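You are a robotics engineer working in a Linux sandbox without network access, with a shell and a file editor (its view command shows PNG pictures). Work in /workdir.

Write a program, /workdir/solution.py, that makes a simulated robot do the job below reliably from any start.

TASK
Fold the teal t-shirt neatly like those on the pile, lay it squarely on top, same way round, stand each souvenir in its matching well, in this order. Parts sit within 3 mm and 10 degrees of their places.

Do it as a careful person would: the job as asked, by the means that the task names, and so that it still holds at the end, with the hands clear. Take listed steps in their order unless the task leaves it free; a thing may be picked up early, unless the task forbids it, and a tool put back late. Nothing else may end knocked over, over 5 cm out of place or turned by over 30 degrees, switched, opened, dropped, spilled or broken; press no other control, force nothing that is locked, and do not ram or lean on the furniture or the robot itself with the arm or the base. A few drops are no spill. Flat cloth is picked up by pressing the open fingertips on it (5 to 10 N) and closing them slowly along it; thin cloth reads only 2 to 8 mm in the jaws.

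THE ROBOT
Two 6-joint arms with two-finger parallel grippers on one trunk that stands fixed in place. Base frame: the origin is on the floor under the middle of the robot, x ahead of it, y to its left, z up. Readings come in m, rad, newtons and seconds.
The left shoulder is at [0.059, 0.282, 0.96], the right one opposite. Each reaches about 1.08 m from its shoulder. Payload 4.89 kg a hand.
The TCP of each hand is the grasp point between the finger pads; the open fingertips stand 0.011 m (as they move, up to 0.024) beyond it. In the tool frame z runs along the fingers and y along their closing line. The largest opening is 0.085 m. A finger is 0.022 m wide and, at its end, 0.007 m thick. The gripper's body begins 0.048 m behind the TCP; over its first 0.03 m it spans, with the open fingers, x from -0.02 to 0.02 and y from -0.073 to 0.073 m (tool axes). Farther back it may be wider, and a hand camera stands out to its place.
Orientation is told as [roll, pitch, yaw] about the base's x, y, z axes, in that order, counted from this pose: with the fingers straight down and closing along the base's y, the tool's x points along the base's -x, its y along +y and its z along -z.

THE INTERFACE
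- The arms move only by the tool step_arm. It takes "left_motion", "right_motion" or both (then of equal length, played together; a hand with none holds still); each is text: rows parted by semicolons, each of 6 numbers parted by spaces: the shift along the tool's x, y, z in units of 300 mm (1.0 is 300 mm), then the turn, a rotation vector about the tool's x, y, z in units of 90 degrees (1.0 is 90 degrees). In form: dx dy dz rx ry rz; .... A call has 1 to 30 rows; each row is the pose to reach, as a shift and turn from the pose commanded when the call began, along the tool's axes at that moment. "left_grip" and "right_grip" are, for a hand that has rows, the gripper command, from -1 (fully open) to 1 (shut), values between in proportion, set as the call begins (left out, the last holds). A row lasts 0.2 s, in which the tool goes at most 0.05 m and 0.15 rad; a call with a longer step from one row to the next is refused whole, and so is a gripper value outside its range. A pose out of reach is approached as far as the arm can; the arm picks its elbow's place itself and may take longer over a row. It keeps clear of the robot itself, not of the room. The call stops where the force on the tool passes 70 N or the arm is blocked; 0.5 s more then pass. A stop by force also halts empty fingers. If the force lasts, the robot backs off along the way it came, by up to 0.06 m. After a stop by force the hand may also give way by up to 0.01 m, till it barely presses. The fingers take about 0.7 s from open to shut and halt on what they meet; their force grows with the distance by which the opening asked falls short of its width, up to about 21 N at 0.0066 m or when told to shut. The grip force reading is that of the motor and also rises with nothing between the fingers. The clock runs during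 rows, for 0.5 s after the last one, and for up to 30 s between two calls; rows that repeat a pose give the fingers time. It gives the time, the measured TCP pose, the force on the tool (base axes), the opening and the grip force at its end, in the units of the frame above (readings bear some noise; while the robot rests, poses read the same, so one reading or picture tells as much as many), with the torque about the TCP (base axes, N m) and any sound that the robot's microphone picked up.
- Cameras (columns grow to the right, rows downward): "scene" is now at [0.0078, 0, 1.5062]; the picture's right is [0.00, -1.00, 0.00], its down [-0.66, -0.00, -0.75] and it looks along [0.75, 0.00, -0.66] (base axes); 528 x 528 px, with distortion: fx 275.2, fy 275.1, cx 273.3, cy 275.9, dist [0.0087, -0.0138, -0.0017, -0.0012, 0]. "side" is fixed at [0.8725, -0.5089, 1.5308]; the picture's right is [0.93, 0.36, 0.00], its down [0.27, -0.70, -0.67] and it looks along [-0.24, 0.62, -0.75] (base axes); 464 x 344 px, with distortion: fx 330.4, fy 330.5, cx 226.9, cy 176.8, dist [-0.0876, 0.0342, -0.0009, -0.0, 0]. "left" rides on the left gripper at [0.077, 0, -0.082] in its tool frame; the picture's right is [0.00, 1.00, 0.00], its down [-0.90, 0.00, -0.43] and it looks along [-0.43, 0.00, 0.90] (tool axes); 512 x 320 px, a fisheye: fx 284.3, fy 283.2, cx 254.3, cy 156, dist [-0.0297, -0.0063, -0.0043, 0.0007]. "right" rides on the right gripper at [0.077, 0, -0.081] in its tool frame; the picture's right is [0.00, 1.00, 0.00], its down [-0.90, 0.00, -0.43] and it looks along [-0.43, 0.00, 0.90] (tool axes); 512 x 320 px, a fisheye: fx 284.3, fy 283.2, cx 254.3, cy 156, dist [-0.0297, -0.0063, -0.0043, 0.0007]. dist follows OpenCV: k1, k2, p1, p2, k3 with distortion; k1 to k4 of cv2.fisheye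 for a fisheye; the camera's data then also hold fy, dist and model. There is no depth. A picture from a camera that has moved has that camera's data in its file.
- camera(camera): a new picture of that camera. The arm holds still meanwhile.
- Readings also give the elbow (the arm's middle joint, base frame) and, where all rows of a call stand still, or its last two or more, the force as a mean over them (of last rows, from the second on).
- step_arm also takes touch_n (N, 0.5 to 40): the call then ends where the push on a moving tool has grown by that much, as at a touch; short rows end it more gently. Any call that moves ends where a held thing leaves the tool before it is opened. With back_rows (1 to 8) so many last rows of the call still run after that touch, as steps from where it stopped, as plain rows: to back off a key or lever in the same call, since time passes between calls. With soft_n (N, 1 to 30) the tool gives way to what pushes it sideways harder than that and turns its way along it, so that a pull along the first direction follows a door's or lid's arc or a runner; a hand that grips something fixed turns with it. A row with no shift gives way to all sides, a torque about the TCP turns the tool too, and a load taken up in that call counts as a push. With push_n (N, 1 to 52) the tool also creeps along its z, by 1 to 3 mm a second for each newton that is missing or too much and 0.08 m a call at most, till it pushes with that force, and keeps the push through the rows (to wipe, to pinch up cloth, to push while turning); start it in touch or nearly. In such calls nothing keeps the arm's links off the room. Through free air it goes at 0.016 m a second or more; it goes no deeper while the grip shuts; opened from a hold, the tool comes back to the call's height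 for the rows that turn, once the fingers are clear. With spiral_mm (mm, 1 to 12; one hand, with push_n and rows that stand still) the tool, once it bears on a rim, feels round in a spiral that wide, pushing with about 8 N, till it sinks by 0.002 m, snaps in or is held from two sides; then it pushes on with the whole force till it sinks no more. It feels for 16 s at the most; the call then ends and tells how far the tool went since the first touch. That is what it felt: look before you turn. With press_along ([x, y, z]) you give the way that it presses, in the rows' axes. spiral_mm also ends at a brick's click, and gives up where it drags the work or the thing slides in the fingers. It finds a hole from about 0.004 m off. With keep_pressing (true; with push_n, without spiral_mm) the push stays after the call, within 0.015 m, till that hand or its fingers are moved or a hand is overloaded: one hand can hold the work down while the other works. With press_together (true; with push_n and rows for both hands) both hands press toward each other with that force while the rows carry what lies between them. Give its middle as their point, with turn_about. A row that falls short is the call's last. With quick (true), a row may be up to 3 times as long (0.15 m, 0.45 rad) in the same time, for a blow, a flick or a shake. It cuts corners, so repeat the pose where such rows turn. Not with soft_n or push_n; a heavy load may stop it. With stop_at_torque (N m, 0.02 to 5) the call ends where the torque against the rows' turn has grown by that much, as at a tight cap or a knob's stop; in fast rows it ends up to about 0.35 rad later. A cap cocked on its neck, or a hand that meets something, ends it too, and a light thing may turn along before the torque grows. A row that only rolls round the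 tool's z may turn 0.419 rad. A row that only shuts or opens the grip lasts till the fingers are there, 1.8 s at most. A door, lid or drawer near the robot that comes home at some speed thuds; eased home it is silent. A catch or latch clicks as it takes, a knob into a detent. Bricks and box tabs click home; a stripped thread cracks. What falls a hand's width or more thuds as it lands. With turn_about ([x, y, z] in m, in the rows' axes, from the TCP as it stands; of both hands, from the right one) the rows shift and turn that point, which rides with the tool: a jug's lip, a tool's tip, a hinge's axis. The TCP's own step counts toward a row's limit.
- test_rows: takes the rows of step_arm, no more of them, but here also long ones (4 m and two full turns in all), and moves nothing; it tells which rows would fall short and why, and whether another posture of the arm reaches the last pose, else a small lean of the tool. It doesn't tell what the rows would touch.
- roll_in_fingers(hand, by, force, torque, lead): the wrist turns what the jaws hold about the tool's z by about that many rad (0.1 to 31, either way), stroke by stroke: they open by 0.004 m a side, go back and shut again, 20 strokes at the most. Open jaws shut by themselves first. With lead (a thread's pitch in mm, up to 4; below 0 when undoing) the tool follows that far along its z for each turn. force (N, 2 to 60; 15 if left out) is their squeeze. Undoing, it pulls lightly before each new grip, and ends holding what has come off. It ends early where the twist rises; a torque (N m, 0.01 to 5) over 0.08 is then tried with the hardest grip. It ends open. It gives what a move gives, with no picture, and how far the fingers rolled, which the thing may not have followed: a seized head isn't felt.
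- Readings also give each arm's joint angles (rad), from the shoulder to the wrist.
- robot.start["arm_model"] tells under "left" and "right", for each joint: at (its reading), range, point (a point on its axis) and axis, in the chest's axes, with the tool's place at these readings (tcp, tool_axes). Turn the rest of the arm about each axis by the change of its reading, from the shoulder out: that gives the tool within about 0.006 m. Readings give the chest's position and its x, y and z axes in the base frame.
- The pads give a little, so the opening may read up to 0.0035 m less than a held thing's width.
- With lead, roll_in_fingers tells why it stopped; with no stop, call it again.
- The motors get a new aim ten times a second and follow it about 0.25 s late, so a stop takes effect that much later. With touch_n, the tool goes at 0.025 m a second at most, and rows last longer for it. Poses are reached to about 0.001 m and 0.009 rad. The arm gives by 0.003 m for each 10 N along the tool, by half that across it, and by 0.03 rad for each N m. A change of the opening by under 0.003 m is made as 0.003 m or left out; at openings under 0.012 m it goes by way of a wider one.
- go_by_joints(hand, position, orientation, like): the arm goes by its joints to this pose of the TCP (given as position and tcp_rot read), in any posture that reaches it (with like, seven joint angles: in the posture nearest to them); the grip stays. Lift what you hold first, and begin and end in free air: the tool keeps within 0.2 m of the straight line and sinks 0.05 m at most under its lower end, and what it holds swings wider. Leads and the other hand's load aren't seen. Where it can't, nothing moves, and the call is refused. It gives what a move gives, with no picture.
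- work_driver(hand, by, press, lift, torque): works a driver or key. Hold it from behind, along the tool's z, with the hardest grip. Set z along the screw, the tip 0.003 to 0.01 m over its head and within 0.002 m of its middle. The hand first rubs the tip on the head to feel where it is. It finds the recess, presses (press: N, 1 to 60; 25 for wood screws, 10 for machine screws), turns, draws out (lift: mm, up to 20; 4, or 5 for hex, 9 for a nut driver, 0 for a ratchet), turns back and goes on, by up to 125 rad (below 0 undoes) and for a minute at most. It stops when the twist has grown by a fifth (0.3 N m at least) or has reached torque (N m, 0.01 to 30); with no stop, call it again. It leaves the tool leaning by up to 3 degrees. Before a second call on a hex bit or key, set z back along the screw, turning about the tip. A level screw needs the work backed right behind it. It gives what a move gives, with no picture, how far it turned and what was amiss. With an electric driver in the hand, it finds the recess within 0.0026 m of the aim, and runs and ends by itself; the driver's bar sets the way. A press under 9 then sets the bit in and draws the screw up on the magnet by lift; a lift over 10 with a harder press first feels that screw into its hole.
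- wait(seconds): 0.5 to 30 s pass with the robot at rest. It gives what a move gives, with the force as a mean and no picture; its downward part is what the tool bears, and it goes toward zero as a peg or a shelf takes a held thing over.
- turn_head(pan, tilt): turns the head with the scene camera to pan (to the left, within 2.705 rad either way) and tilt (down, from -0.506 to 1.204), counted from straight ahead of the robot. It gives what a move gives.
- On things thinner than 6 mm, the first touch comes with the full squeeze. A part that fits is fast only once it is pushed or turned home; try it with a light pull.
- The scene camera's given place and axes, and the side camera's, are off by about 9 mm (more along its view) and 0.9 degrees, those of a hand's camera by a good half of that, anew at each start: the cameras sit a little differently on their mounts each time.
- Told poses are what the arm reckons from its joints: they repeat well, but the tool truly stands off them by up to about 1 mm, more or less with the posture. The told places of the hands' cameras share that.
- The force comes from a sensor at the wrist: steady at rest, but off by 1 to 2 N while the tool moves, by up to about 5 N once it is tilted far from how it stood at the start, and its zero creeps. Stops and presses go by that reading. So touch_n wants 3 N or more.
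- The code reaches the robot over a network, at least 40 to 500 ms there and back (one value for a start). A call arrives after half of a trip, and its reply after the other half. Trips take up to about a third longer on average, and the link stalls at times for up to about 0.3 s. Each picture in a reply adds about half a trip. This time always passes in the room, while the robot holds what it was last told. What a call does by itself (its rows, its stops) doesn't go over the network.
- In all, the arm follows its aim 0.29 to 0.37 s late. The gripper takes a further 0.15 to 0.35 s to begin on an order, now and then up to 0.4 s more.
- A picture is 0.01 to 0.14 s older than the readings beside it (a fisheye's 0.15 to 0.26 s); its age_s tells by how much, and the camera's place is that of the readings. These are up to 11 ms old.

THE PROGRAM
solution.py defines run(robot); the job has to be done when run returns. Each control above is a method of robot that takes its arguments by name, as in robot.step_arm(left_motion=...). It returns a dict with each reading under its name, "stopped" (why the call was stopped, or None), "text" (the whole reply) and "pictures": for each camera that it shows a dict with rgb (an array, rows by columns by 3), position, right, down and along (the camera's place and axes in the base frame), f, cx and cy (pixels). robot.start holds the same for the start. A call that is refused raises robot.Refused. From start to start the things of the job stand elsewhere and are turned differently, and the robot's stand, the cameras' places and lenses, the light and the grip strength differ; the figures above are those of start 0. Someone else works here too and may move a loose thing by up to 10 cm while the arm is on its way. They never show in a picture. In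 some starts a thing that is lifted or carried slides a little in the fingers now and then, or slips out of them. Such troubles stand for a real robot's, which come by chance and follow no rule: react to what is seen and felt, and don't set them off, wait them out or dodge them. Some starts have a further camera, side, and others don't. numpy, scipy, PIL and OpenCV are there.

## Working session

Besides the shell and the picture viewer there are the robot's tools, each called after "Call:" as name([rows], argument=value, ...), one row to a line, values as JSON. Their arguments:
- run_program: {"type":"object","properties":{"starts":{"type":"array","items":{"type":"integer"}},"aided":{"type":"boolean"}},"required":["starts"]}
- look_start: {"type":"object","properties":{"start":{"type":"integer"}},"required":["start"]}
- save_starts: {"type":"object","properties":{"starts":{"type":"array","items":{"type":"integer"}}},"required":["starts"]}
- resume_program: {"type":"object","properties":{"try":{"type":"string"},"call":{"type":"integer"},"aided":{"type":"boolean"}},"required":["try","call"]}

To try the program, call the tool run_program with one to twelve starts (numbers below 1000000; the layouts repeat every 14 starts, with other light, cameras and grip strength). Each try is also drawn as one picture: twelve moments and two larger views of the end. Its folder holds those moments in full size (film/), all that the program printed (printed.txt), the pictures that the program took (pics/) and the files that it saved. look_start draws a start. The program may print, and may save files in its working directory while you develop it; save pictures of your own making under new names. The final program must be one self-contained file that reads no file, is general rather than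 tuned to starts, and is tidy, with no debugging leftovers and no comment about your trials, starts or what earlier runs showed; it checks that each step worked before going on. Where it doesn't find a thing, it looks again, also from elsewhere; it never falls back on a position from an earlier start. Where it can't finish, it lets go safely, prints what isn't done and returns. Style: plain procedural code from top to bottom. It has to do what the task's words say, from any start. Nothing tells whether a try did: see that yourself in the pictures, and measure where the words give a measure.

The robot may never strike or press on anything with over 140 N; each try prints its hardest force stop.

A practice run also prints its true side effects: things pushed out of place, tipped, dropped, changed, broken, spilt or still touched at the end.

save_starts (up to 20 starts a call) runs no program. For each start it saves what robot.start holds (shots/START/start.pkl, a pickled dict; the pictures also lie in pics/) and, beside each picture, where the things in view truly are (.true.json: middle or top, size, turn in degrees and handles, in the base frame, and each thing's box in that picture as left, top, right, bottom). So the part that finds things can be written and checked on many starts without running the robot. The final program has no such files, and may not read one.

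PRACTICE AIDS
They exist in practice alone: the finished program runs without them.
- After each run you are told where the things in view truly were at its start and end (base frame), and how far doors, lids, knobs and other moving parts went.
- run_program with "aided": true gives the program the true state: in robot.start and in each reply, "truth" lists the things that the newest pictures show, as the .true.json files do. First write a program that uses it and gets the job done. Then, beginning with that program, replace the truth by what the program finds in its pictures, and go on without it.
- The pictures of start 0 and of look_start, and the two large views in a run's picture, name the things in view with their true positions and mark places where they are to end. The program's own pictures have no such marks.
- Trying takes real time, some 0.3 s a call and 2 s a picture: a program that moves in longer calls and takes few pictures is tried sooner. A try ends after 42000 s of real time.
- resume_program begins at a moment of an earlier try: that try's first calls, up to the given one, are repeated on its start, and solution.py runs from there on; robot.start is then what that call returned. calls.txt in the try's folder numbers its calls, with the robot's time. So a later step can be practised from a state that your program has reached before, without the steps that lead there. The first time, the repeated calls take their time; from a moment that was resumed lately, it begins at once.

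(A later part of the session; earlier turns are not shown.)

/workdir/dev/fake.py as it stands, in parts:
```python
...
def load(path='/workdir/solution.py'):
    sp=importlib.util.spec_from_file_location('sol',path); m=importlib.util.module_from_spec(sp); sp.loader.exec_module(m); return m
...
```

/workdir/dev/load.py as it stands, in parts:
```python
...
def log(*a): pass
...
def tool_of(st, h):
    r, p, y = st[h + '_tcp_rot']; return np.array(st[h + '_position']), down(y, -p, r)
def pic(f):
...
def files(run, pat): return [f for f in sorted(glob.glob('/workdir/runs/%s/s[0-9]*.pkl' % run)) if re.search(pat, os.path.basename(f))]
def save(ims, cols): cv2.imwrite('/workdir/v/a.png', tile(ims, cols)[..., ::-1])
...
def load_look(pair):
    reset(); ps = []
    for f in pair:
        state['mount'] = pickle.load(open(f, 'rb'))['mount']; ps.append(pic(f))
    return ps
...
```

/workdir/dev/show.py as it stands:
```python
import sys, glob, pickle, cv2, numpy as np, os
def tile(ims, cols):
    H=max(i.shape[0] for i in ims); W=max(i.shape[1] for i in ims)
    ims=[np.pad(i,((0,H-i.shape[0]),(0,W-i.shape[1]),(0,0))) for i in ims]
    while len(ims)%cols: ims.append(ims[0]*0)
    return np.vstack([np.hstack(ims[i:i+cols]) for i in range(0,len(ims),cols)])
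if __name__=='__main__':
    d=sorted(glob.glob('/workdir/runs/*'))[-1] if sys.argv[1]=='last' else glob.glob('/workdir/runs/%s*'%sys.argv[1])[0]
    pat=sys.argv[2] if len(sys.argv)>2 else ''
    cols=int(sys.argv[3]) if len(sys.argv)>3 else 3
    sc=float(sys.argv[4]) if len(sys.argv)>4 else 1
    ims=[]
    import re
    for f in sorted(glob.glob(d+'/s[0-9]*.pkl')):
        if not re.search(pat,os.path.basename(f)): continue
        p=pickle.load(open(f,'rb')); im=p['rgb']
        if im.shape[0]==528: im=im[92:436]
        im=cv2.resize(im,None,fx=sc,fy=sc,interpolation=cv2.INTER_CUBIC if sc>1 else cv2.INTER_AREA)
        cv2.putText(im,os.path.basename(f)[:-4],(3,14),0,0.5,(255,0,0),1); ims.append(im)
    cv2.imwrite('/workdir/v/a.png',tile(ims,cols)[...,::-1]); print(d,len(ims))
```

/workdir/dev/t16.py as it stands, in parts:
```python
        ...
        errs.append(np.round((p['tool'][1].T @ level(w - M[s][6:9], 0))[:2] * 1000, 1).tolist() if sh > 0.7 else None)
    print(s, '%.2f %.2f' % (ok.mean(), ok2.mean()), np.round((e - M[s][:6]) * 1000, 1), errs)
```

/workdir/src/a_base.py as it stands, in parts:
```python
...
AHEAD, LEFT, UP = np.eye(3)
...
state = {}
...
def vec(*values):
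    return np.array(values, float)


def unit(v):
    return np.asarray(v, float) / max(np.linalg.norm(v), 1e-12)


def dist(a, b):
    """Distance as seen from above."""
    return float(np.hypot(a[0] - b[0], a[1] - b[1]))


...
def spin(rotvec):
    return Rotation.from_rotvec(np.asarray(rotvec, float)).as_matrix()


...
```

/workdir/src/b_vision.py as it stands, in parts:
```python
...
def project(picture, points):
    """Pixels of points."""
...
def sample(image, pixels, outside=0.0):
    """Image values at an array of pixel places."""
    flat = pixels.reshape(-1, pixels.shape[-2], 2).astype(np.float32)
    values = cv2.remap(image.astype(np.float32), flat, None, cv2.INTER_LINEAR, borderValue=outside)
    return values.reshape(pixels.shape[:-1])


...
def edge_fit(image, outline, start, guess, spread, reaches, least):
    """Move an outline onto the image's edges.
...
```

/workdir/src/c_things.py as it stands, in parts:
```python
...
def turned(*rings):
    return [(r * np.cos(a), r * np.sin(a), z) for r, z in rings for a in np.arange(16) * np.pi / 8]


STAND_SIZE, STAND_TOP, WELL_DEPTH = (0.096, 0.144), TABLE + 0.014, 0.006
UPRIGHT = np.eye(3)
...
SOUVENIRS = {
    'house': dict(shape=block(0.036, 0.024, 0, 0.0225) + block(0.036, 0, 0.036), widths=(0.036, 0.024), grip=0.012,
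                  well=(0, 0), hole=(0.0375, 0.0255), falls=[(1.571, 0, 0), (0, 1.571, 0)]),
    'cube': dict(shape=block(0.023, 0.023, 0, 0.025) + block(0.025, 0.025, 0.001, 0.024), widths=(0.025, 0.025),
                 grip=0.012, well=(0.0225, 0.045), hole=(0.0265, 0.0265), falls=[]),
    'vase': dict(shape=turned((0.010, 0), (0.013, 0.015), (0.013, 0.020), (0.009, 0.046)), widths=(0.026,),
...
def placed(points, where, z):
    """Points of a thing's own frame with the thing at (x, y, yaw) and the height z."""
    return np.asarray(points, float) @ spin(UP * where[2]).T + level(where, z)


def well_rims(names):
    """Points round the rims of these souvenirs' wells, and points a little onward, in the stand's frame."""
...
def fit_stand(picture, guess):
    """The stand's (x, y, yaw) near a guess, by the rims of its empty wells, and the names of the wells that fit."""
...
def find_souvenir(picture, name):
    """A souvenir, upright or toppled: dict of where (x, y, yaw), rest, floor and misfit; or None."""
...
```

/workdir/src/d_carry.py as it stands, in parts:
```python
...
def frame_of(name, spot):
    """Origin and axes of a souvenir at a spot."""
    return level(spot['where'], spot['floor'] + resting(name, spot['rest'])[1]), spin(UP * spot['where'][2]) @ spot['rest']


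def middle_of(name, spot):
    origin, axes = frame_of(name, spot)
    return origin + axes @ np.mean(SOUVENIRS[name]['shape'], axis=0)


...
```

View /workdir/v/a.png

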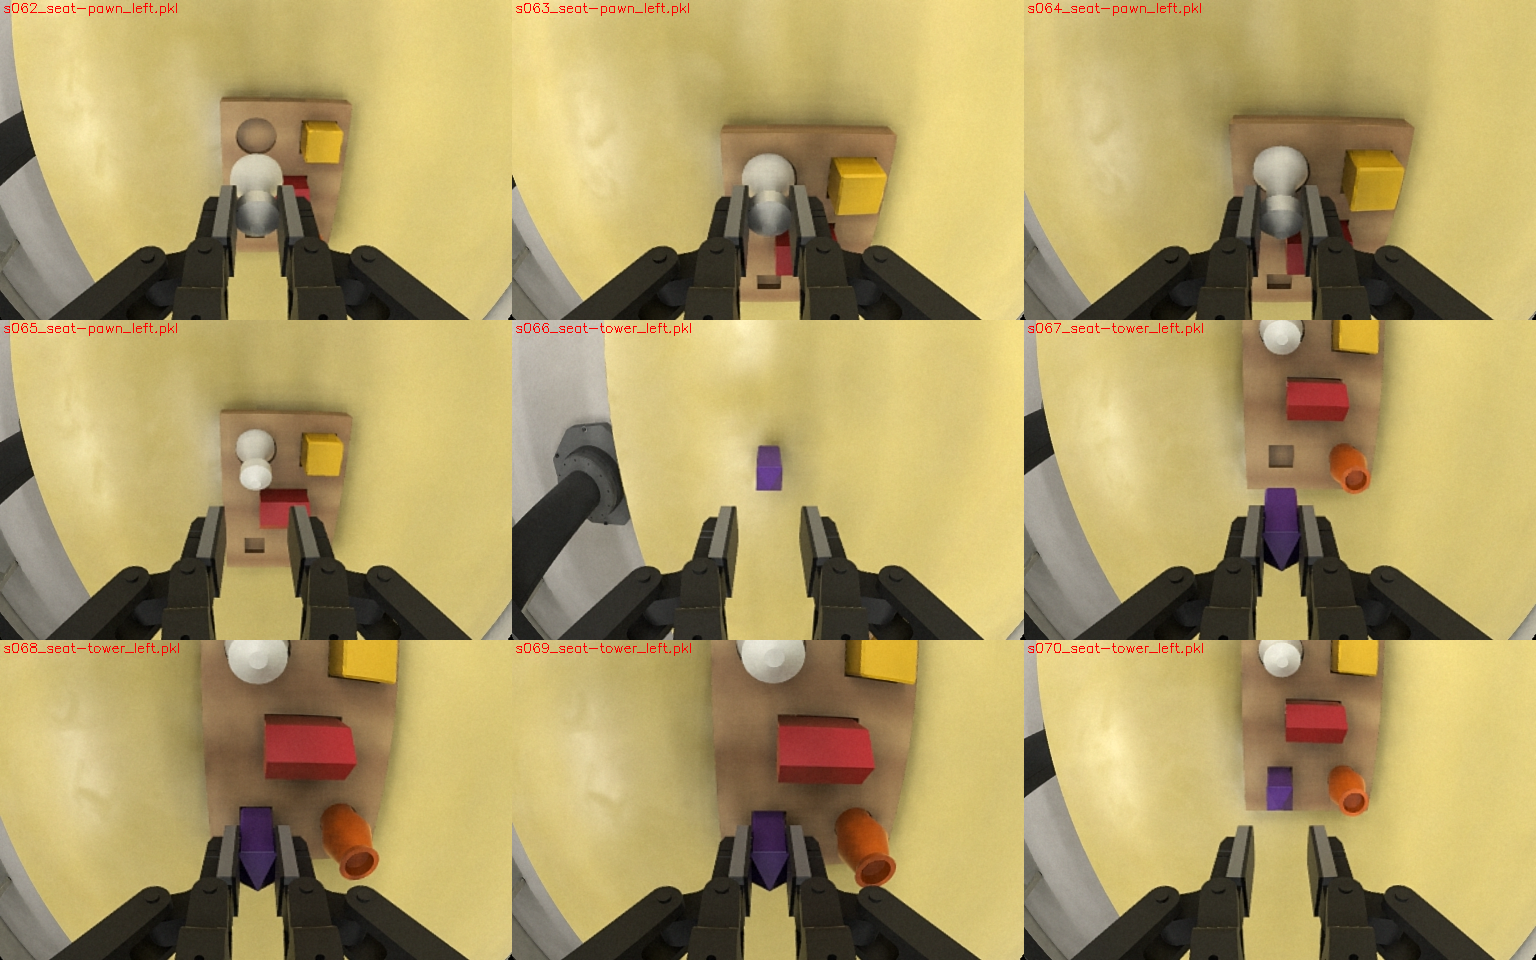

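```bash
cd /workdir && grep -n -E 'vase|== ' runs/018_start5/log.txt | cut -c1-200 | head -50; cat > /tmp/w.py <<'EOF'
exec(open('/workdir/dev/load.py').read())
import collections
O=collections.defaultdict(list)
for d in sorted(glob.glob('/workdir/runs/01[89]_*')):
    run=os.path.basename(d); fs=files(run,'seat-')
    p=pickle.load(open(fs[-1],'rb')); T={t['name'].split()[-1]:t for t in p.get('truth') or []}
    if 'stand' not in T: continue
    s=T['stand']
    for n in SOUVENIRS:
        if n in T:
            q=spin(-UP*np.radians(s['yaw']))@(np.array(T[n]['centre'])-s['centre'])
            O[n].append(q[:2]-SOUVENIRS[n]['well'])
for n in O: print(n,len(O[n]),1000*np.mean(O[n],0),1000*np.std(O[n],0))
print(s, T['vase'])
EOF
python3 /tmp/w.py
```

```text
2:[0.0|0] == ready
5:[10.6|35]   see vase [0.6516, 0.092, 0.0012] err [1.6, 0.0] 1.1 tilt 0 misfit 0.41 
9:[10.6|36] == clear
20:[45.0|115] plan vase left 1.2931 tilt [0, 0] [0.672, 0.35, 0.0012] False
21:[47.6|121]   see vase [0.6384, 0.031, -0.1789] err [4.4, 21.0] -27.3 tilt 100 misfit 0.86 LYING
32:[83.6|207] plan vase left 0.6669 tilt [34, 56] [0.742, 0.145, 0.0] False
33:[87.7|215]   see vase [0.6384, 0.031, -0.1789] err [4.4, 21.0] -27.3 tilt 100 misfit 0.86 LYING
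34:[93.3|225] took vase 0.026 [-0.1, -0.1, 0.8]
36:[102.2|251]   see vase [0.7398, 0.1429, -0.2079] err [-1.2, 1.9] 8.1 tilt 180 misfit 0.58 
37:[102.2|251] plan vase left 1.2543 tilt [0, 0] [0.612, 0.485, -0.2079] False
38:[107.1|265]   see vase [0.7416, 0.1401, -0.2079] err [0.6, -0.9] 8.1 tilt 180 misfit 0.52 
39:[112.7|276] took vase 0.0256 [0.0, 0.7, 0.5]
41:[122.7|309]   see vase [0.612, 0.4853, 0.0159] err [-0.0, -0.7] 21.9 tilt 180 misfit 0.59 
43:[126.5|318] stand wells ['house', 'cube', 'vase', 'pawn', 'tower']
46:[137.2|353] stand wells ['house', 'cube', 'vase', 'pawn', 'tower']
48:[137.2|354] == rope
83:[228.1|2274] == laydown
84:[238.7|2522] == sides
107:[299.2|3929] == half
126:[325.9|4924] == fetch
140:[359.3|5049] == lay
155:[386.2|5903] == result
159:[390.6|5917] == return
165:[407.8|6029] == stand
167:[413.0|6039] stand wells ['house', 'cube', 'vase', 'pawn', 'tower']
170:[423.1|6073] stand wells ['house', 'cube', 'vase', 'pawn', 'tower']
172:[423.1|6073] == seat-house
176:[434.8|6101] stand wells ['house', 'vase', 'tower']
185:[450.9|6145] stand wells ['cube', 'vase', 'pawn', 'tower']
188:[450.9|6146] == seat-cube
198:[470.5|6181] == seat-vase
199:[470.5|6181] plan vase left 1.2751 tilt [0, 0] [0.8832, 0.2055, 6.3745] True
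200:[473.6|6189]   see vase [0.6121, 0.4855, 0.0159] err [0.1, -0.5] 21.9 tilt 180 misfit 0.59 
201:[479.4|6200] took vase 0.0256 [0.4, 0.3, 1.1]
202:[483.0|6212] stand wells ['vase', 'pawn', 'tower']
205:[487.0|6224] insert vase above 0.0014 [0.2, 0.3, 1.6]
206:[487.0|6226]   true vase [-0.0008, -0.002, 0.771] -106.0 -145.0 tilt 179 in tool [0.0002, 0.0001, 0.0143]
207:[490.4|6233] seated? vase 0.0 0.9346
208:[490.4|6233] == seat-pawn
218:[510.1|6285] == seat-tower
house 24 [-0.028  -0.0837] [0.5824 0.4861]
cube 24 [ 1.5502 -0.1851] [0.5818 0.6117]
vase 24 [ 1.3958 -0.2684] [0.7652 0.8484]
pawn 24 [0.6073 0.1303] [0.8227 1.0187]
tower 24 [ 0.7239 -0.2481] [0.5554 0.4362]
{'name': 'souvenir stand', 'centre': [0.919, 0.205, 0.747], 'size': [0.096, 0.144, 0.014], 'yaw': 13.0, 'tilt': 0, 'foot_top_z': [0.74, 0.754]} {'name': 'orange souvenir vase', 'centre': [0.953, 0.167, 0.771], 'size': [0.026, 0.026, 0.046], 'yaw': 96.0, 'tilt': 0, 'foot_top_z': [0.748, 0.794]}
```

```bash
cd /workdir && sed -n 1,42p runs/018_start5/log.txt | cut -c1-220; grep -l LYING runs/*/log.txt | tr '\n' ' '; cat > /tmp/v.py <<'EOF'
exec(open('/workdir/dev/load.py').read())
ims=[]
for f in files('018_start5','ready_left|clear')[2:]:
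    p=pickle.load(open(f,'rb')); im=p['rgb'].copy(); cv2.putText(im,os.path.basename(f),(3,12),0,0.45,(255,0,0),1); ims.append(im)
save(ims[:15],3)
EOF
python3 /tmp/v.py
```

```text
[0.0|0] variant 5 1 False
[0.0|0] == ready
[10.6|35]   see house [0.7874, 0.1514, 2.0339] err [1.4, 0.4] 0.5 tilt 0 misfit 0.56 
[10.6|35]   see cube [0.7106, 0.2223, 0.4801] err [1.6, -0.7] 2.5 tilt 0 misfit 0.55 
[10.6|35]   see vase [0.6516, 0.092, 0.0012] err [1.6, 0.0] 1.1 tilt 0 misfit 0.41 
[10.6|36]   see pawn [0.6903, 0.014, -0.0013] err [1.3, 1.0] 39.9 tilt 0 misfit 0.31 
[10.6|36]   see tower [0.7219, 0.1301, 1.3297] err [1.9, 0.1] 3.2 tilt 0 misfit 0.74 
[10.6|36]   see stand [0.9275, 0.1878, 3.7539] err [0.5, -0.2] 0.1 tilt 0
[10.6|36] == clear
[10.6|36] plan house left 1.3892 tilt [0, 0] [0.612, 0.335, 2.0339] False
[13.0|42]   see house [0.7861, 0.1524, 2.0328] err [0.1, 1.4] 0.5 tilt 0 misfit 0.34 
[18.6|55] took house 0.036 [0.3, -0.1, 0.6]
[24.3|69]    !! False stopped in row 4 (left hand): the force on the tool changed by as much as was asked; the c []
[27.7|77]   see house [0.6118, 0.3353, 2.0407] err [0.8, 0.3] 0.9 tilt 0 misfit 0.28 
[27.7|77] plan cube left 1.3244 tilt [0, 0] [0.612, 0.41, 0.4801] False
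[30.4|85]   see cube [0.71, 0.2224, 0.4391] err [1.0, -0.6] 0.2 tilt 0 misfit 0.48 
[36.1|98] took cube 0.0248 [-0.1, 0.2, 0.8]
[41.8|109]    !! False stopped in row 4 (left hand): the force on the tool changed by as much as was asked; the c []
[45.0|115]   see cube [0.6119, 0.4103, 0.4758] err [-0.1, 0.3] -0.7 tilt 0 misfit 0.49 
[45.0|115] plan vase left 1.2931 tilt [0, 0] [0.672, 0.35, 0.0012] False
[47.6|121]   see vase [0.6384, 0.031, -0.1789] err [4.4, 21.0] -27.3 tilt 100 misfit 0.86 LYING
[47.6|121] plan tower left 1.4219 tilt [0, 0] [0.672, 0.35, 1.3297] False
[50.5|127]   see tower [0.7207, 0.1306, 1.2468] err [0.7, 0.6] -1.6 tilt 0 misfit 0.53 
[56.3|136] took tower 0.016 [0.4, 0.0, 0.5]
[62.1|148]    !! False stopped in row 4 (left hand): the force on the tool changed by as much as was asked; the c []
[65.0|155]   see tower [0.672, 0.3504, 1.2642] err [-0.0, 0.4] -3.6 tilt 0 misfit 0.61 
[65.0|155] plan pawn left 1.291 tilt [0, 0] [0.672, 0.425, -0.0013] False
[67.7|163]   see pawn [0.689, 0.0118, -0.0013] err [0.0, -1.2] 39.9 tilt 0 misfit 0.33 
[73.6|177] took pawn 0.0196 [0.2, -0.1, 0.6]
[80.4|200]    !! False stopped in row 4 (left hand): the force on the tool changed by as much as was asked; the c []
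[83.6|207]   see pawn [0.6715, 0.425, 0.1544] err [-0.5, -1.0] -42.2 tilt 0 misfit 0.28 
[83.6|207] plan vase left 0.6669 tilt [34, 56] [0.742, 0.145, 0.0] False
[87.7|215]   see vase [0.6384, 0.031, -0.1789] err [4.4, 21.0] -27.3 tilt 100 misfit 0.86 LYING
[93.3|225] took vase 0.026 [-0.1, -0.1, 0.8]
[99.0|241]    !! False stopped in row 4 (left hand): the force on the tool changed by as much as was asked; the c []
[102.2|251]   see vase [0.7398, 0.1429, -0.2079] err [-1.2, 1.9] 8.1 tilt 180 misfit 0.58 
[102.2|251] plan vase left 1.2543 tilt [0, 0] [0.612, 0.485, -0.2079] False
[107.1|265]   see vase [0.7416, 0.1401, -0.2079] err [0.6, -0.9] 8.1 tilt 180 misfit 0.52 
[112.7|276] took vase 0.0256 [0.0, 0.7, 0.5]
[119.7|298]    !! False stopped in row 4 (left hand): the force on the tool changed by as much as was asked; the c []
[122.7|309]   see vase [0.612, 0.4853, 0.0159] err [-0.0, -0.7] 21.9 tilt 180 misfit 0.59 
[122.7|309] slide left (-1, 3.141592653589793, 0) 1.0
runs/010_start5/log.txt runs/011_start11/log.txt runs/011_start3/log.txt runs/012_start0/log.txt runs/012_start1/log.txt runs/012_start11/log.txt runs/012_start12/log.txt runs/012_start13/log.txt runs/012_start2/log.txt runs/012_start3/log.txt runs/012_start4/log.txt runs/012_start5/log.txt runs/012_start6/log.txt runs/012_start7/log.txt runs/012_start9/log.txt runs/014_start4/log.txt runs/018_start5/log.txt 
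```

View /workdir/v/a.png

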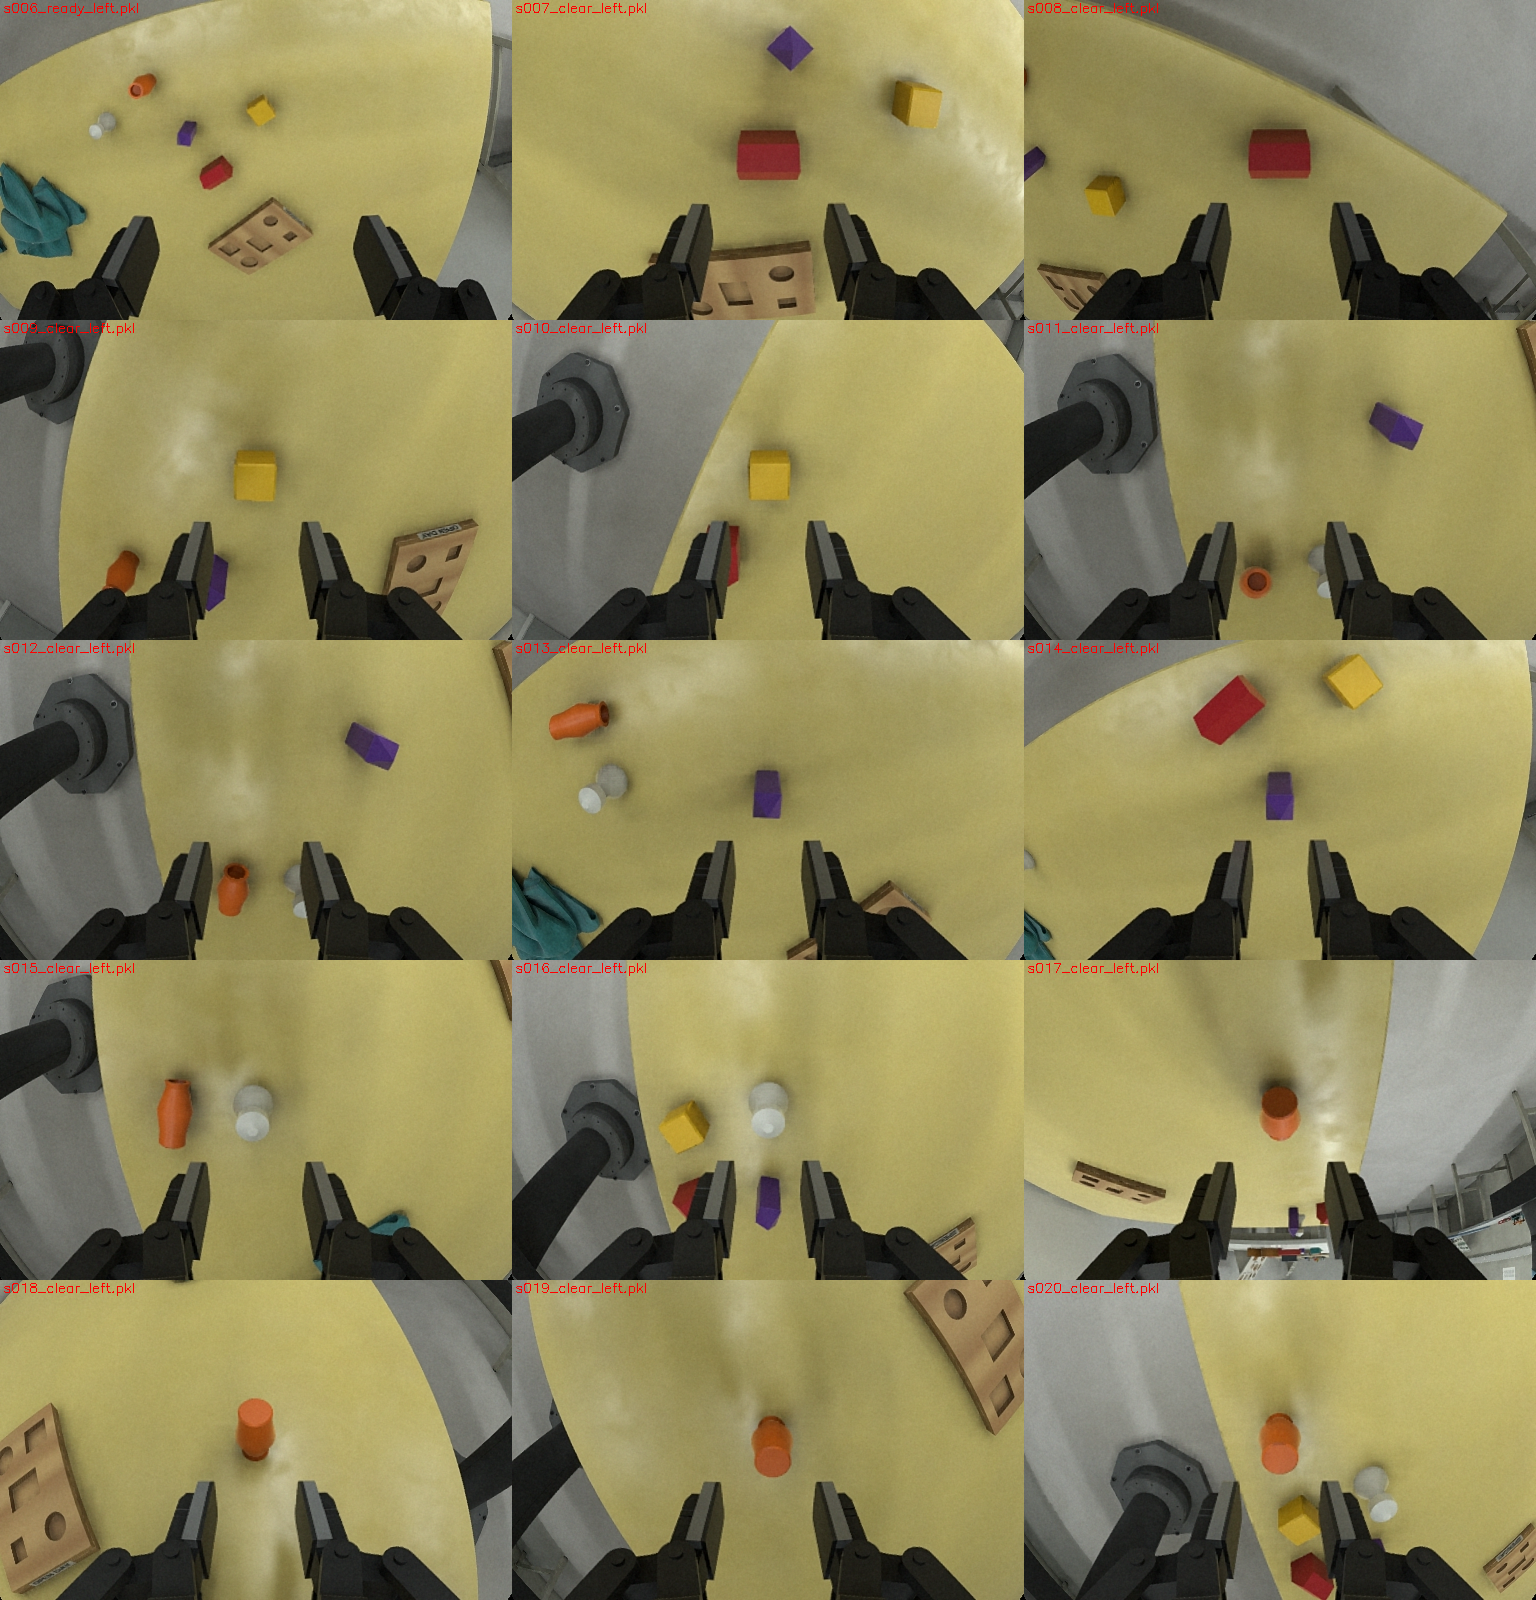

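```bash
cd /workdir && grep -h -E 'see .*LYING|see .* tilt [1-9]' runs/*/log.txt | awk '{n=$3; for(i=1;i<=NF;i++) if($i=="tilt") t=$(i+1); print n, t, ($NF=="LYING"?"L":"U")}' | sort | uniq -c; cat > /tmp/w.py <<'EOF'
exec(open('/workdir/dev/load.py').read())
import collections
O=collections.defaultdict(list); E=[]
for d in sorted(glob.glob('/workdir/runs/01[89]_*')):
    run=os.path.basename(d)
    for f in files(run,'stand_left|clear_left'):
        raw=pickle.load(open(f,'rb')); T={t['name'].split()[-1]:t for t in raw.get('truth') or []}
        if 'stand' not in T: continue
        s=T['stand']
        if dist(raw['position'],s['centre'])>0.12 or raw['position'][2]>0.96: continue
        p=load_look([f])[0]
        w,names=fit_stand(p,vec(*s['centre'][:2],np.radians(s['yaw'])))
        if len(names)<4: continue
        for n in names:
            P,Q=well_rims([n]); c=vec(*SOUVENIRS[n]['well'],0)
            def outline(v): return [project(p,placed(c+(x-c)*[1+v[2],1+v[3],0]+[v[0],v[1],0],w,STAND_TOP)) for x in (P,Q)]
            v,on=edge_fit(p['light'],outline,np.zeros(4),np.zeros(4),vec(0.005,0.005,0.1,0.1),(4,3,2),0.04)
            if on.mean()>0.8: O[n].append(np.r_[v[:2]*1000,(1+v[2:])*SOUVENIRS[n]['hole']*1000])
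        E.append(spin(-UP*w[2])@vec(*(w[:2]-s['centre'][:2]),0)*1000)
for n in O: print(n,len(O[n]),np.mean(O[n],0),np.std(O[n],0))
print(np.mean(E,0),np.std(E,0))
EOF
python3 /tmp/w.py
```

```text
      1 cube 90 U
     13 house 90 L
      1 house 90 U
      2 pawn 0 L
      9 pawn 97 L
      3 pawn 97 U
      1 tower 0 L
      1 tower 115 L
     24 tower 90 L
      2 vase 100 L
     14 vase 180 U
     27 vase 81 L
house 100 [-0.8567 -0.0195 36.9524 25.4969] [0.1413 0.0573 0.2557 0.1686]
cube 100 [ 0.3283 -0.3191 26.3534 26.4485] [0.1745 0.245  0.1838 0.2076]
vase 99 [ 0.4304  0.4446 21.0397 21.1322] [0.158  0.2569 0.1851 0.1877]
pawn 100 [-0.1166 -0.3609 29.0952 29.2549] [0.1357 0.2575 0.2265 0.2094]
tower 100 [-0.0932  0.4409 17.1721 17.2237] [0.1241 0.2777 0.2281 0.2034]
[ 1.155  -0.1166  0.    ] [0.8716 0.8908 0.    ]
```

View /workdir/start0/pics/000_scene.png

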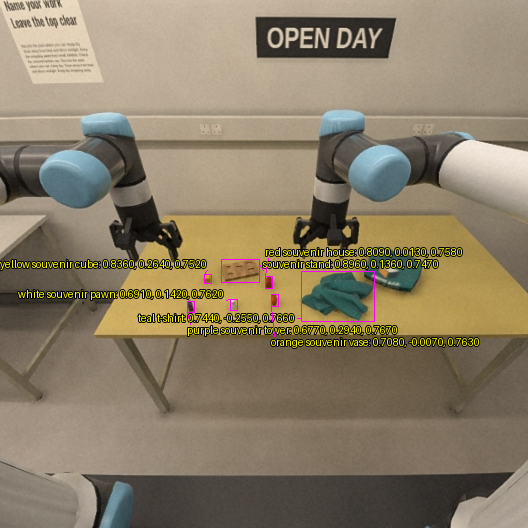

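```bash
cd /workdir && cat > dev/vases.py <<'EOF'
"""collect pictures that show the vase, by its true tilt"""
exec(open('/workdir/dev/load.py').read())
out=[]
for d in sorted(glob.glob('/workdir/runs/01[0-9]_*')):
    run=os.path.basename(d)
    for f in files(run,'_(left|right)'):
        raw=pickle.load(open(f,'rb')); T={t['name'].split()[-1]:t for t in raw.get('truth') or []}
        if 'vase' in T and 'mount' in raw:
            t=T['vase']; out.append((f,t.get('tilt'),t.get('yaw'),t['centre'],float(np.linalg.norm(raw['position']-np.array(t['centre']))),t))
pickle.dump(out,open('/workdir/dev/vases.pkl','wb'))
import collections
print(collections.Counter((o[1],o[0].split('/')[3]) for o in out if o[1]>5))
print(len(out)); print([o[5] for o in out if 70<o[1]<110][::25])
EOF
time python3 dev/vases.py
```

```text
Counter({(81, '012_start11'): 59, (180, '018_start5'): 53, (81, '012_start3'): 19, (180, '012_start7'): 17, (180, '012_start0'): 16, (180, '012_start3'): 16, (81, '012_start12'): 15, (81, '012_start7'): 14, (81, '012_start0'): 13, (180, '012_start12'): 13, (180, '014_start4'): 6, (100, '018_start5'): 6, (81, '014_start4'): 4, (8, '011_start1'): 2, (178, '012_start12'): 2, (179, '018_start5'): 2, (7, '011_start1'): 1, (179, '012_start0'): 1, (166, '012_start7'): 1, (91, '014_start4'): 1, (100, '014_start4'): 1, (81, '018_start5'): 1})
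4484
[{'name': 'orange souvenir vase', 'centre': [0.756, 0.086, 0.752], 'size': [0.026, 0.026, 0.046], 'yaw': 37.0, 'tilt': 81, 'foot_top_z': [0.736, 0.769]}, {'name': 'orange souvenir vase', 'centre': [0.626, 0.329, 0.752], 'size': [0.026, 0.026, 0.046], 'yaw': 100.0, 'tilt': 81, 'foot_top_z': [0.731, 0.774]}, {'name': 'orange souvenir vase', 'centre': [0.626, 0.329, 0.752], 'size': [0.026, 0.026, 0.046], 'yaw': 100.0, 'tilt': 81, 'foot_top_z': [0.731, 0.774]}, {'name': 'orange souvenir vase', 'centre': [0.743, 0.261, 0.752], 'size': [0.026, 0.026, 0.046], 'yaw': -62.0, 'tilt': 81, 'foot_top_z': [0.731, 0.773]}, {'name': 'orange souvenir vase', 'centre': [0.738, 0.154, 0.752], 'size': [0.026, 0.026, 0.046], 'yaw': -13.0, 'tilt': 81, 'foot_top_z': [0.734, 0.771]}, {'name': 'orange souvenir vase', 'centre': [0.742, 0.272, 0.752], 'size': [0.026, 0.026, 0.046], 'yaw': -40.0, 'tilt': 81, 'foot_top_z': [0.731, 0.774]}]
real	0m11.855s
user	0m0.997s
sys	0m1.173s
```

```bash
cd /workdir && cat > /tmp/w.py <<'EOF'
exec(open('/workdir/dev/load.py').read())
out=pickle.load(open('/workdir/dev/vases.pkl','rb'))
SOUVENIRS['vase']['falls']=[(1.41,0,0),(1.745,0,0)]
ims=[]
L=[o for o in out if 70<o[1]<110 and o[4]<0.4]
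print(len(L))
for o in L[::max(1,len(L)//60)]:
    p=load_look([o[0]])[0]; s=find_souvenir(p,'vase')
    u,v=project(p,np.array(o[3]))
    if not(20<u<490 and 20<v<300): continue
    h=int(0.04*p['f']/o[4]); im=cv2.resize(cv2.getRectSubPix(p['rgb'],(2*h,2*h),(float(u),float(v))),(150,150),interpolation=cv2.INTER_CUBIC)
    txt='none'
    if s:
        org,ax=frame_of('vase',s)
        for z,c in ((0,(0,0,255)),(0.046,(0,255,0))):
            q=(project(p,org+ax[:,2]*z)-(u,v))*75/h+75; cv2.circle(im,tuple(int(x) for x in q),3,c,-1)
        txt='%d/%d %.2f'%(np.degrees(np.arccos(ax[2,2])),o[1],s['misfit']*1000)
    cv2.putText(im,txt,(3,12),0,0.42,(0,0,0),1); ims.append(im)
save(ims,10)
EOF
time python3 /tmp/w.py
```

```text
89
real	0m2.339s
user	0m2.411s
sys	0m0.112s
```

View /workdir/v/a.png

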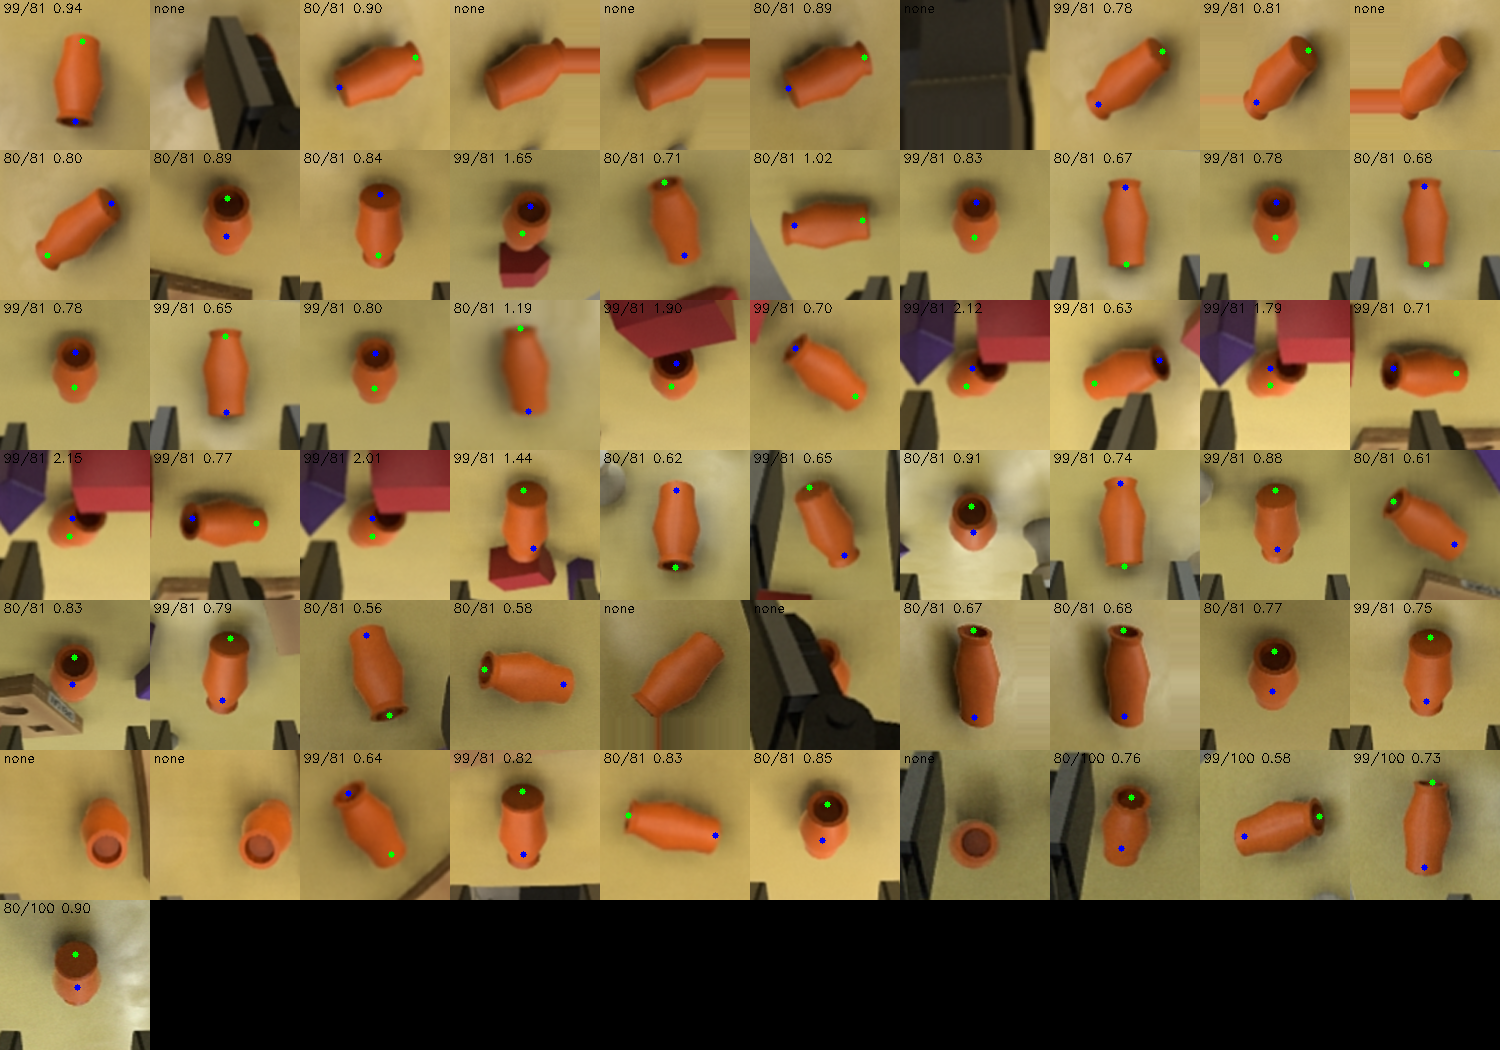

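```bash
cd /workdir && cat > /tmp/w.py <<'EOF'
exec(open('/workdir/dev/load.py').read())
out=pickle.load(open('/workdir/dev/vases.pkl','rb'))
L=[o for o in out if o[1]==81 and o[4]<0.2]
ims=[]
for o in L:
    p=load_look([o[0]])[0]; s=find_souvenir(p,'vase')
    if not s: continue
    org,ax=frame_of('vase',s); mid=org+ax[:,2]*0.023; view=unit(p['position']-mid)
    if abs(view@ax[:,2])>0.25: continue
    side=unit(np.cross(view,ax[:,2]))
    a,b=np.mgrid[0.032:-0.032:-0.0002,-0.02:0.02:0.0002]
    uv=project(p,mid+a[...,None]*ax[:,2]+b[...,None]*side).astype(np.float32)
    im=cv2.remap(p['rgb'],uv[...,0],uv[...,1],cv2.INTER_CUBIC)
    m=sample(p['red'],uv)>0.3
    w=m.sum(1)*0.1; rows=np.nonzero(w>4)[0]
    print(o[0][14:], round(float(view@ax[:,2]),2),'len',(rows[-1]-rows[0])*0.2, w[rows[0]+5:rows[-1]:10].round(1))
    ims.append(im)
save(ims,8)
EOF
time python3 /tmp/w.py
```

```text
Traceback (most recent call last):
  File "/tmp/w.py", line 18, in <module>
    save(ims,8)
    ~~~~^^^^^^^
  File "<string>", line 16, in save
  File "/workdir/dev/show.py", line 3, in tile
    H=max(i.shape[0] for i in ims); W=max(i.shape[1] for i in ims)
ValueError: max() iterable argument is empty

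real	0m1.028s
user	0m1.199s
sys	0m0.052s
```

```bash
cd /workdir && sed -i 's/o\[4\]<0.2\]/o[4]<0.3]/; s/>0.25: continue/>0.35: continue/' /tmp/w.py && python3 /tmp/w.py
```

```text
012_start0/s018_topple-vase_left.pkl 0.26 len 48.2 [ 7.5  8.4  8.3  8.5  9.1  9.6 10.3 10.9 11.5 12.  12.4 12.2 11.9 11.6 11.1 10.7 10.2  9.9  9.6  9.5  9.4  9.2  8.9  7. ]
012_start11/s018_topple-vase_left.pkl 0.33 len 49.800000000000004 [ 7.1  8.8  8.7  8.5  9.   9.6 10.2 10.8 11.5 12.1 12.5 12.7 12.5 12.  11.5 11.1 10.7 10.2  9.8  9.6  9.5  9.5  9.3  8.3  5.9]
012_start11/s057_seat-vase_left.pkl -0.28 len 49.2 [ 7.6  8.5  8.1  8.1  8.7  9.3  9.9 10.5 11.1 11.7 12.2 12.5 12.3 11.9 11.5 11.2 10.8 10.5 10.1  9.8  9.6  9.6  9.5  9.4  6.8]
012_start11/s059_seat-vase_left.pkl -0.28 len 49.2 [ 7.9  8.6  8.2  8.2  8.7  9.3  9.9 10.5 11.1 11.7 12.2 12.5 12.3 11.9 11.5 11.2 10.8 10.5 10.1  9.7  9.6  9.6  9.5  9.4  7. ]
012_start11/s061_seat-vase_left.pkl -0.28 len 49.400000000000006 [ 7.5  8.6  8.2  8.2  8.7  9.2  9.9 10.5 11.  11.7 12.2 12.5 12.4 12.  11.6 11.2 10.8 10.5 10.2  9.8  9.7  9.7  9.6  9.5  7.5]
012_start12/s014_topple-vase_left.pkl -0.29 len 49.6 [ 6.3  8.6  9.4  9.6  9.7  9.7  9.9 10.3 10.7 11.1 11.5 12.  12.4 12.6 12.4 11.8 11.2 10.7 10.1  9.5  8.9  8.5  8.5  8.6  6.2]
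012_start3/s011_topple-vase_left.pkl 0.29 len 49.800000000000004 [ 7.6  8.9  8.5  8.4  8.9  9.4 10.  10.6 11.1 11.7 12.2 12.4 12.1 11.8 11.3 10.9 10.5 10.   9.7  9.4  9.4  9.4  9.3  8.5  6.3]
012_start3/s027_seat-vase_left.pkl 0.34 len 50.6 [ 7.5  9.   8.8  8.5  8.9  9.5 10.1 10.6 11.2 11.8 12.4 12.6 12.6 12.2 11.8 11.3 11.  10.5 10.1  9.9  9.8  9.8  9.7  9.2  7.4]
012_start7/s011_topple-vase_left.pkl 0.26 len 50.0 [ 7.5  8.9  8.5  8.3  9.   9.6 10.1 10.7 11.4 12.  12.5 12.7 12.3 11.9 11.5 11.2 10.6 10.2  9.8  9.6  9.6  9.5  9.5  8.9  6.5]
012_start7/s012_topple-tower_left.pkl 0.33 len 50.800000000000004 [ 7.2  9.1  8.7  8.3  8.8  9.4  9.9 10.5 11.1 11.8 12.3 12.7 12.6 12.2 11.7 11.3 10.7 10.4 10.   9.7  9.6  9.5  9.5  9.1  7.8]
012_start7/s019_seat-cube_left.pkl 0.22 len 48.800000000000004 [ 7.5  8.9  8.4  8.1  8.8  9.5 10.2 10.8 11.3 11.9 12.4 12.6 12.5 12.2 11.7 11.3 10.8 10.5 10.   9.6  9.6  9.4  9.1  7.7]
012_start7/s022_seat-cube_left.pkl 0.23 len 49.0 [ 7.5  9.   8.4  8.1  8.6  9.3 10.2 10.8 11.4 11.9 12.5 12.7 12.4 12.1 11.7 11.3 10.7 10.3  9.9  9.7  9.5  9.4  9.1  7.8]
014_start4/s022_clear_left.pkl 0.03 len 47.400000000000006 [ 7.7  8.4  8.4  8.8  9.3  9.9 10.4 11.  11.5 12.1 12.4 12.3 11.9 11.6 11.2 10.8 10.4 10.   9.8  9.6  9.6  9.5  8.9  6.1]
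```

```bash
cd /workdir && cat > /tmp/w.py <<'EOF'
exec(open('/workdir/dev/load.py').read())
out=pickle.load(open('/workdir/dev/vases.pkl','rb'))
SOUVENIRS['vase']['shape']=turned((0.0097,0),(0.013,0.024),(0.0092,0.046))
SOUVENIRS['vase']['falls']=[(1.41,0,0),(1.745,0,0)]
def hollow(picture, spot):
    origin, axes = frame_of('vase', spot)
    facing = axes[:, 2] @ unit(picture['position'] - origin - axes[:,2]*0.023)
    rings = origin + np.array(turned(*[(r, 0.046 * (facing > 0)) for r in (0.003, 0.007, 0.008)])) @ axes.T
    a = sample(np.log(picture['rgb'][...,0]+6.0), project(picture, rings)).reshape(3,16)
    return facing, a.mean(1)
import random; random.seed(1)
U=[o for o in out if o[1]==0 and o[4]<0.32]; random.shuffle(U)
for name,L in (('up',U[:150]),('inv',[o for o in out if o[1]>170 and o[4]<0.32]),('lie',[o for o in out if 70<o[1]<110 and o[4]<0.32])):
  R=[];ims=[]
  for o in L:
    p=load_look([o[0]])[0]; state['stand']=vec(*p['T']['stand']['centre'][:2],np.radians(p['T']['stand']['yaw'])) if 'stand' in p['T'] else vec(0,0,0)
    if o[3][2]>0.768: continue
    s=find_souvenir(p,'vase')
    if not s or dist(middle_of('vase',s),o[3])>0.01: continue
    f,a=hollow(p,s); R.append((f,max(a[1:])-a[0],s['misfit']*1000,o[4],s['rest'] is UPRIGHT))
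    u,v=project(p,np.array(o[3])); h=int(0.04*p['f']/o[4]); im=cv2.resize(cv2.getRectSubPix(p['rgb'],(2*h,2*h),(float(u),float(v))),(120,120),interpolation=cv2.INTER_CUBIC)
    cv2.putText(im,'%.2f %.2f'%(f,R[-1][1]),(3,12),0,0.42,(0,0,0),1); ims.append(im)
  R=np.array(R); print(name,len(R),'misfit',np.percentile(R[:,2],(10,50,90)),'upright',R[:,4].mean(),'hollow',np.percentile(R[np.abs(R[:,0])>0.45,1],(0,2,10,50,90,98,100)))
  if name=='lie': save(ims,12)
  if name=='up': print(R[np.argsort(R[:,1])[:8]])
EOF
time python3 /tmp/w.py
```

```text
up 48 misfit [0.2551 0.3059 0.5745] upright 1.0 hollow [0.0081 0.2381 0.2978 0.3673 0.45   0.4795 0.4904]
[[0.7167 0.0081 1.9138 0.2236 1.    ]
 [0.9041 0.2528 0.3102 0.1777 1.    ]
 [0.9023 0.282  0.2657 0.1768 1.    ]
 [0.8985 0.2858 0.2911 0.1761 1.    ]
 [0.9115 0.2946 0.2673 0.1784 1.    ]
 [0.9176 0.2991 0.3596 0.1756 1.    ]
 [0.9628 0.3026 0.3356 0.1653 1.    ]
 [0.7765 0.3029 0.2667 0.2083 1.    ]]
inv 16 misfit [0.4164 0.4948 0.5328] upright 1.0 hollow [-0.0147 -0.0142 -0.0127 -0.0028  0.0021  0.0026  0.0027]
lie 49 misfit [0.5675 0.6639 1.4887] upright 0.0 hollow [-0.0258 -0.0146  0.0421  0.1579  0.4329  0.4635  0.4775]
real	0m4.394s
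user	0m4.439s
sys	0m0.231s
```

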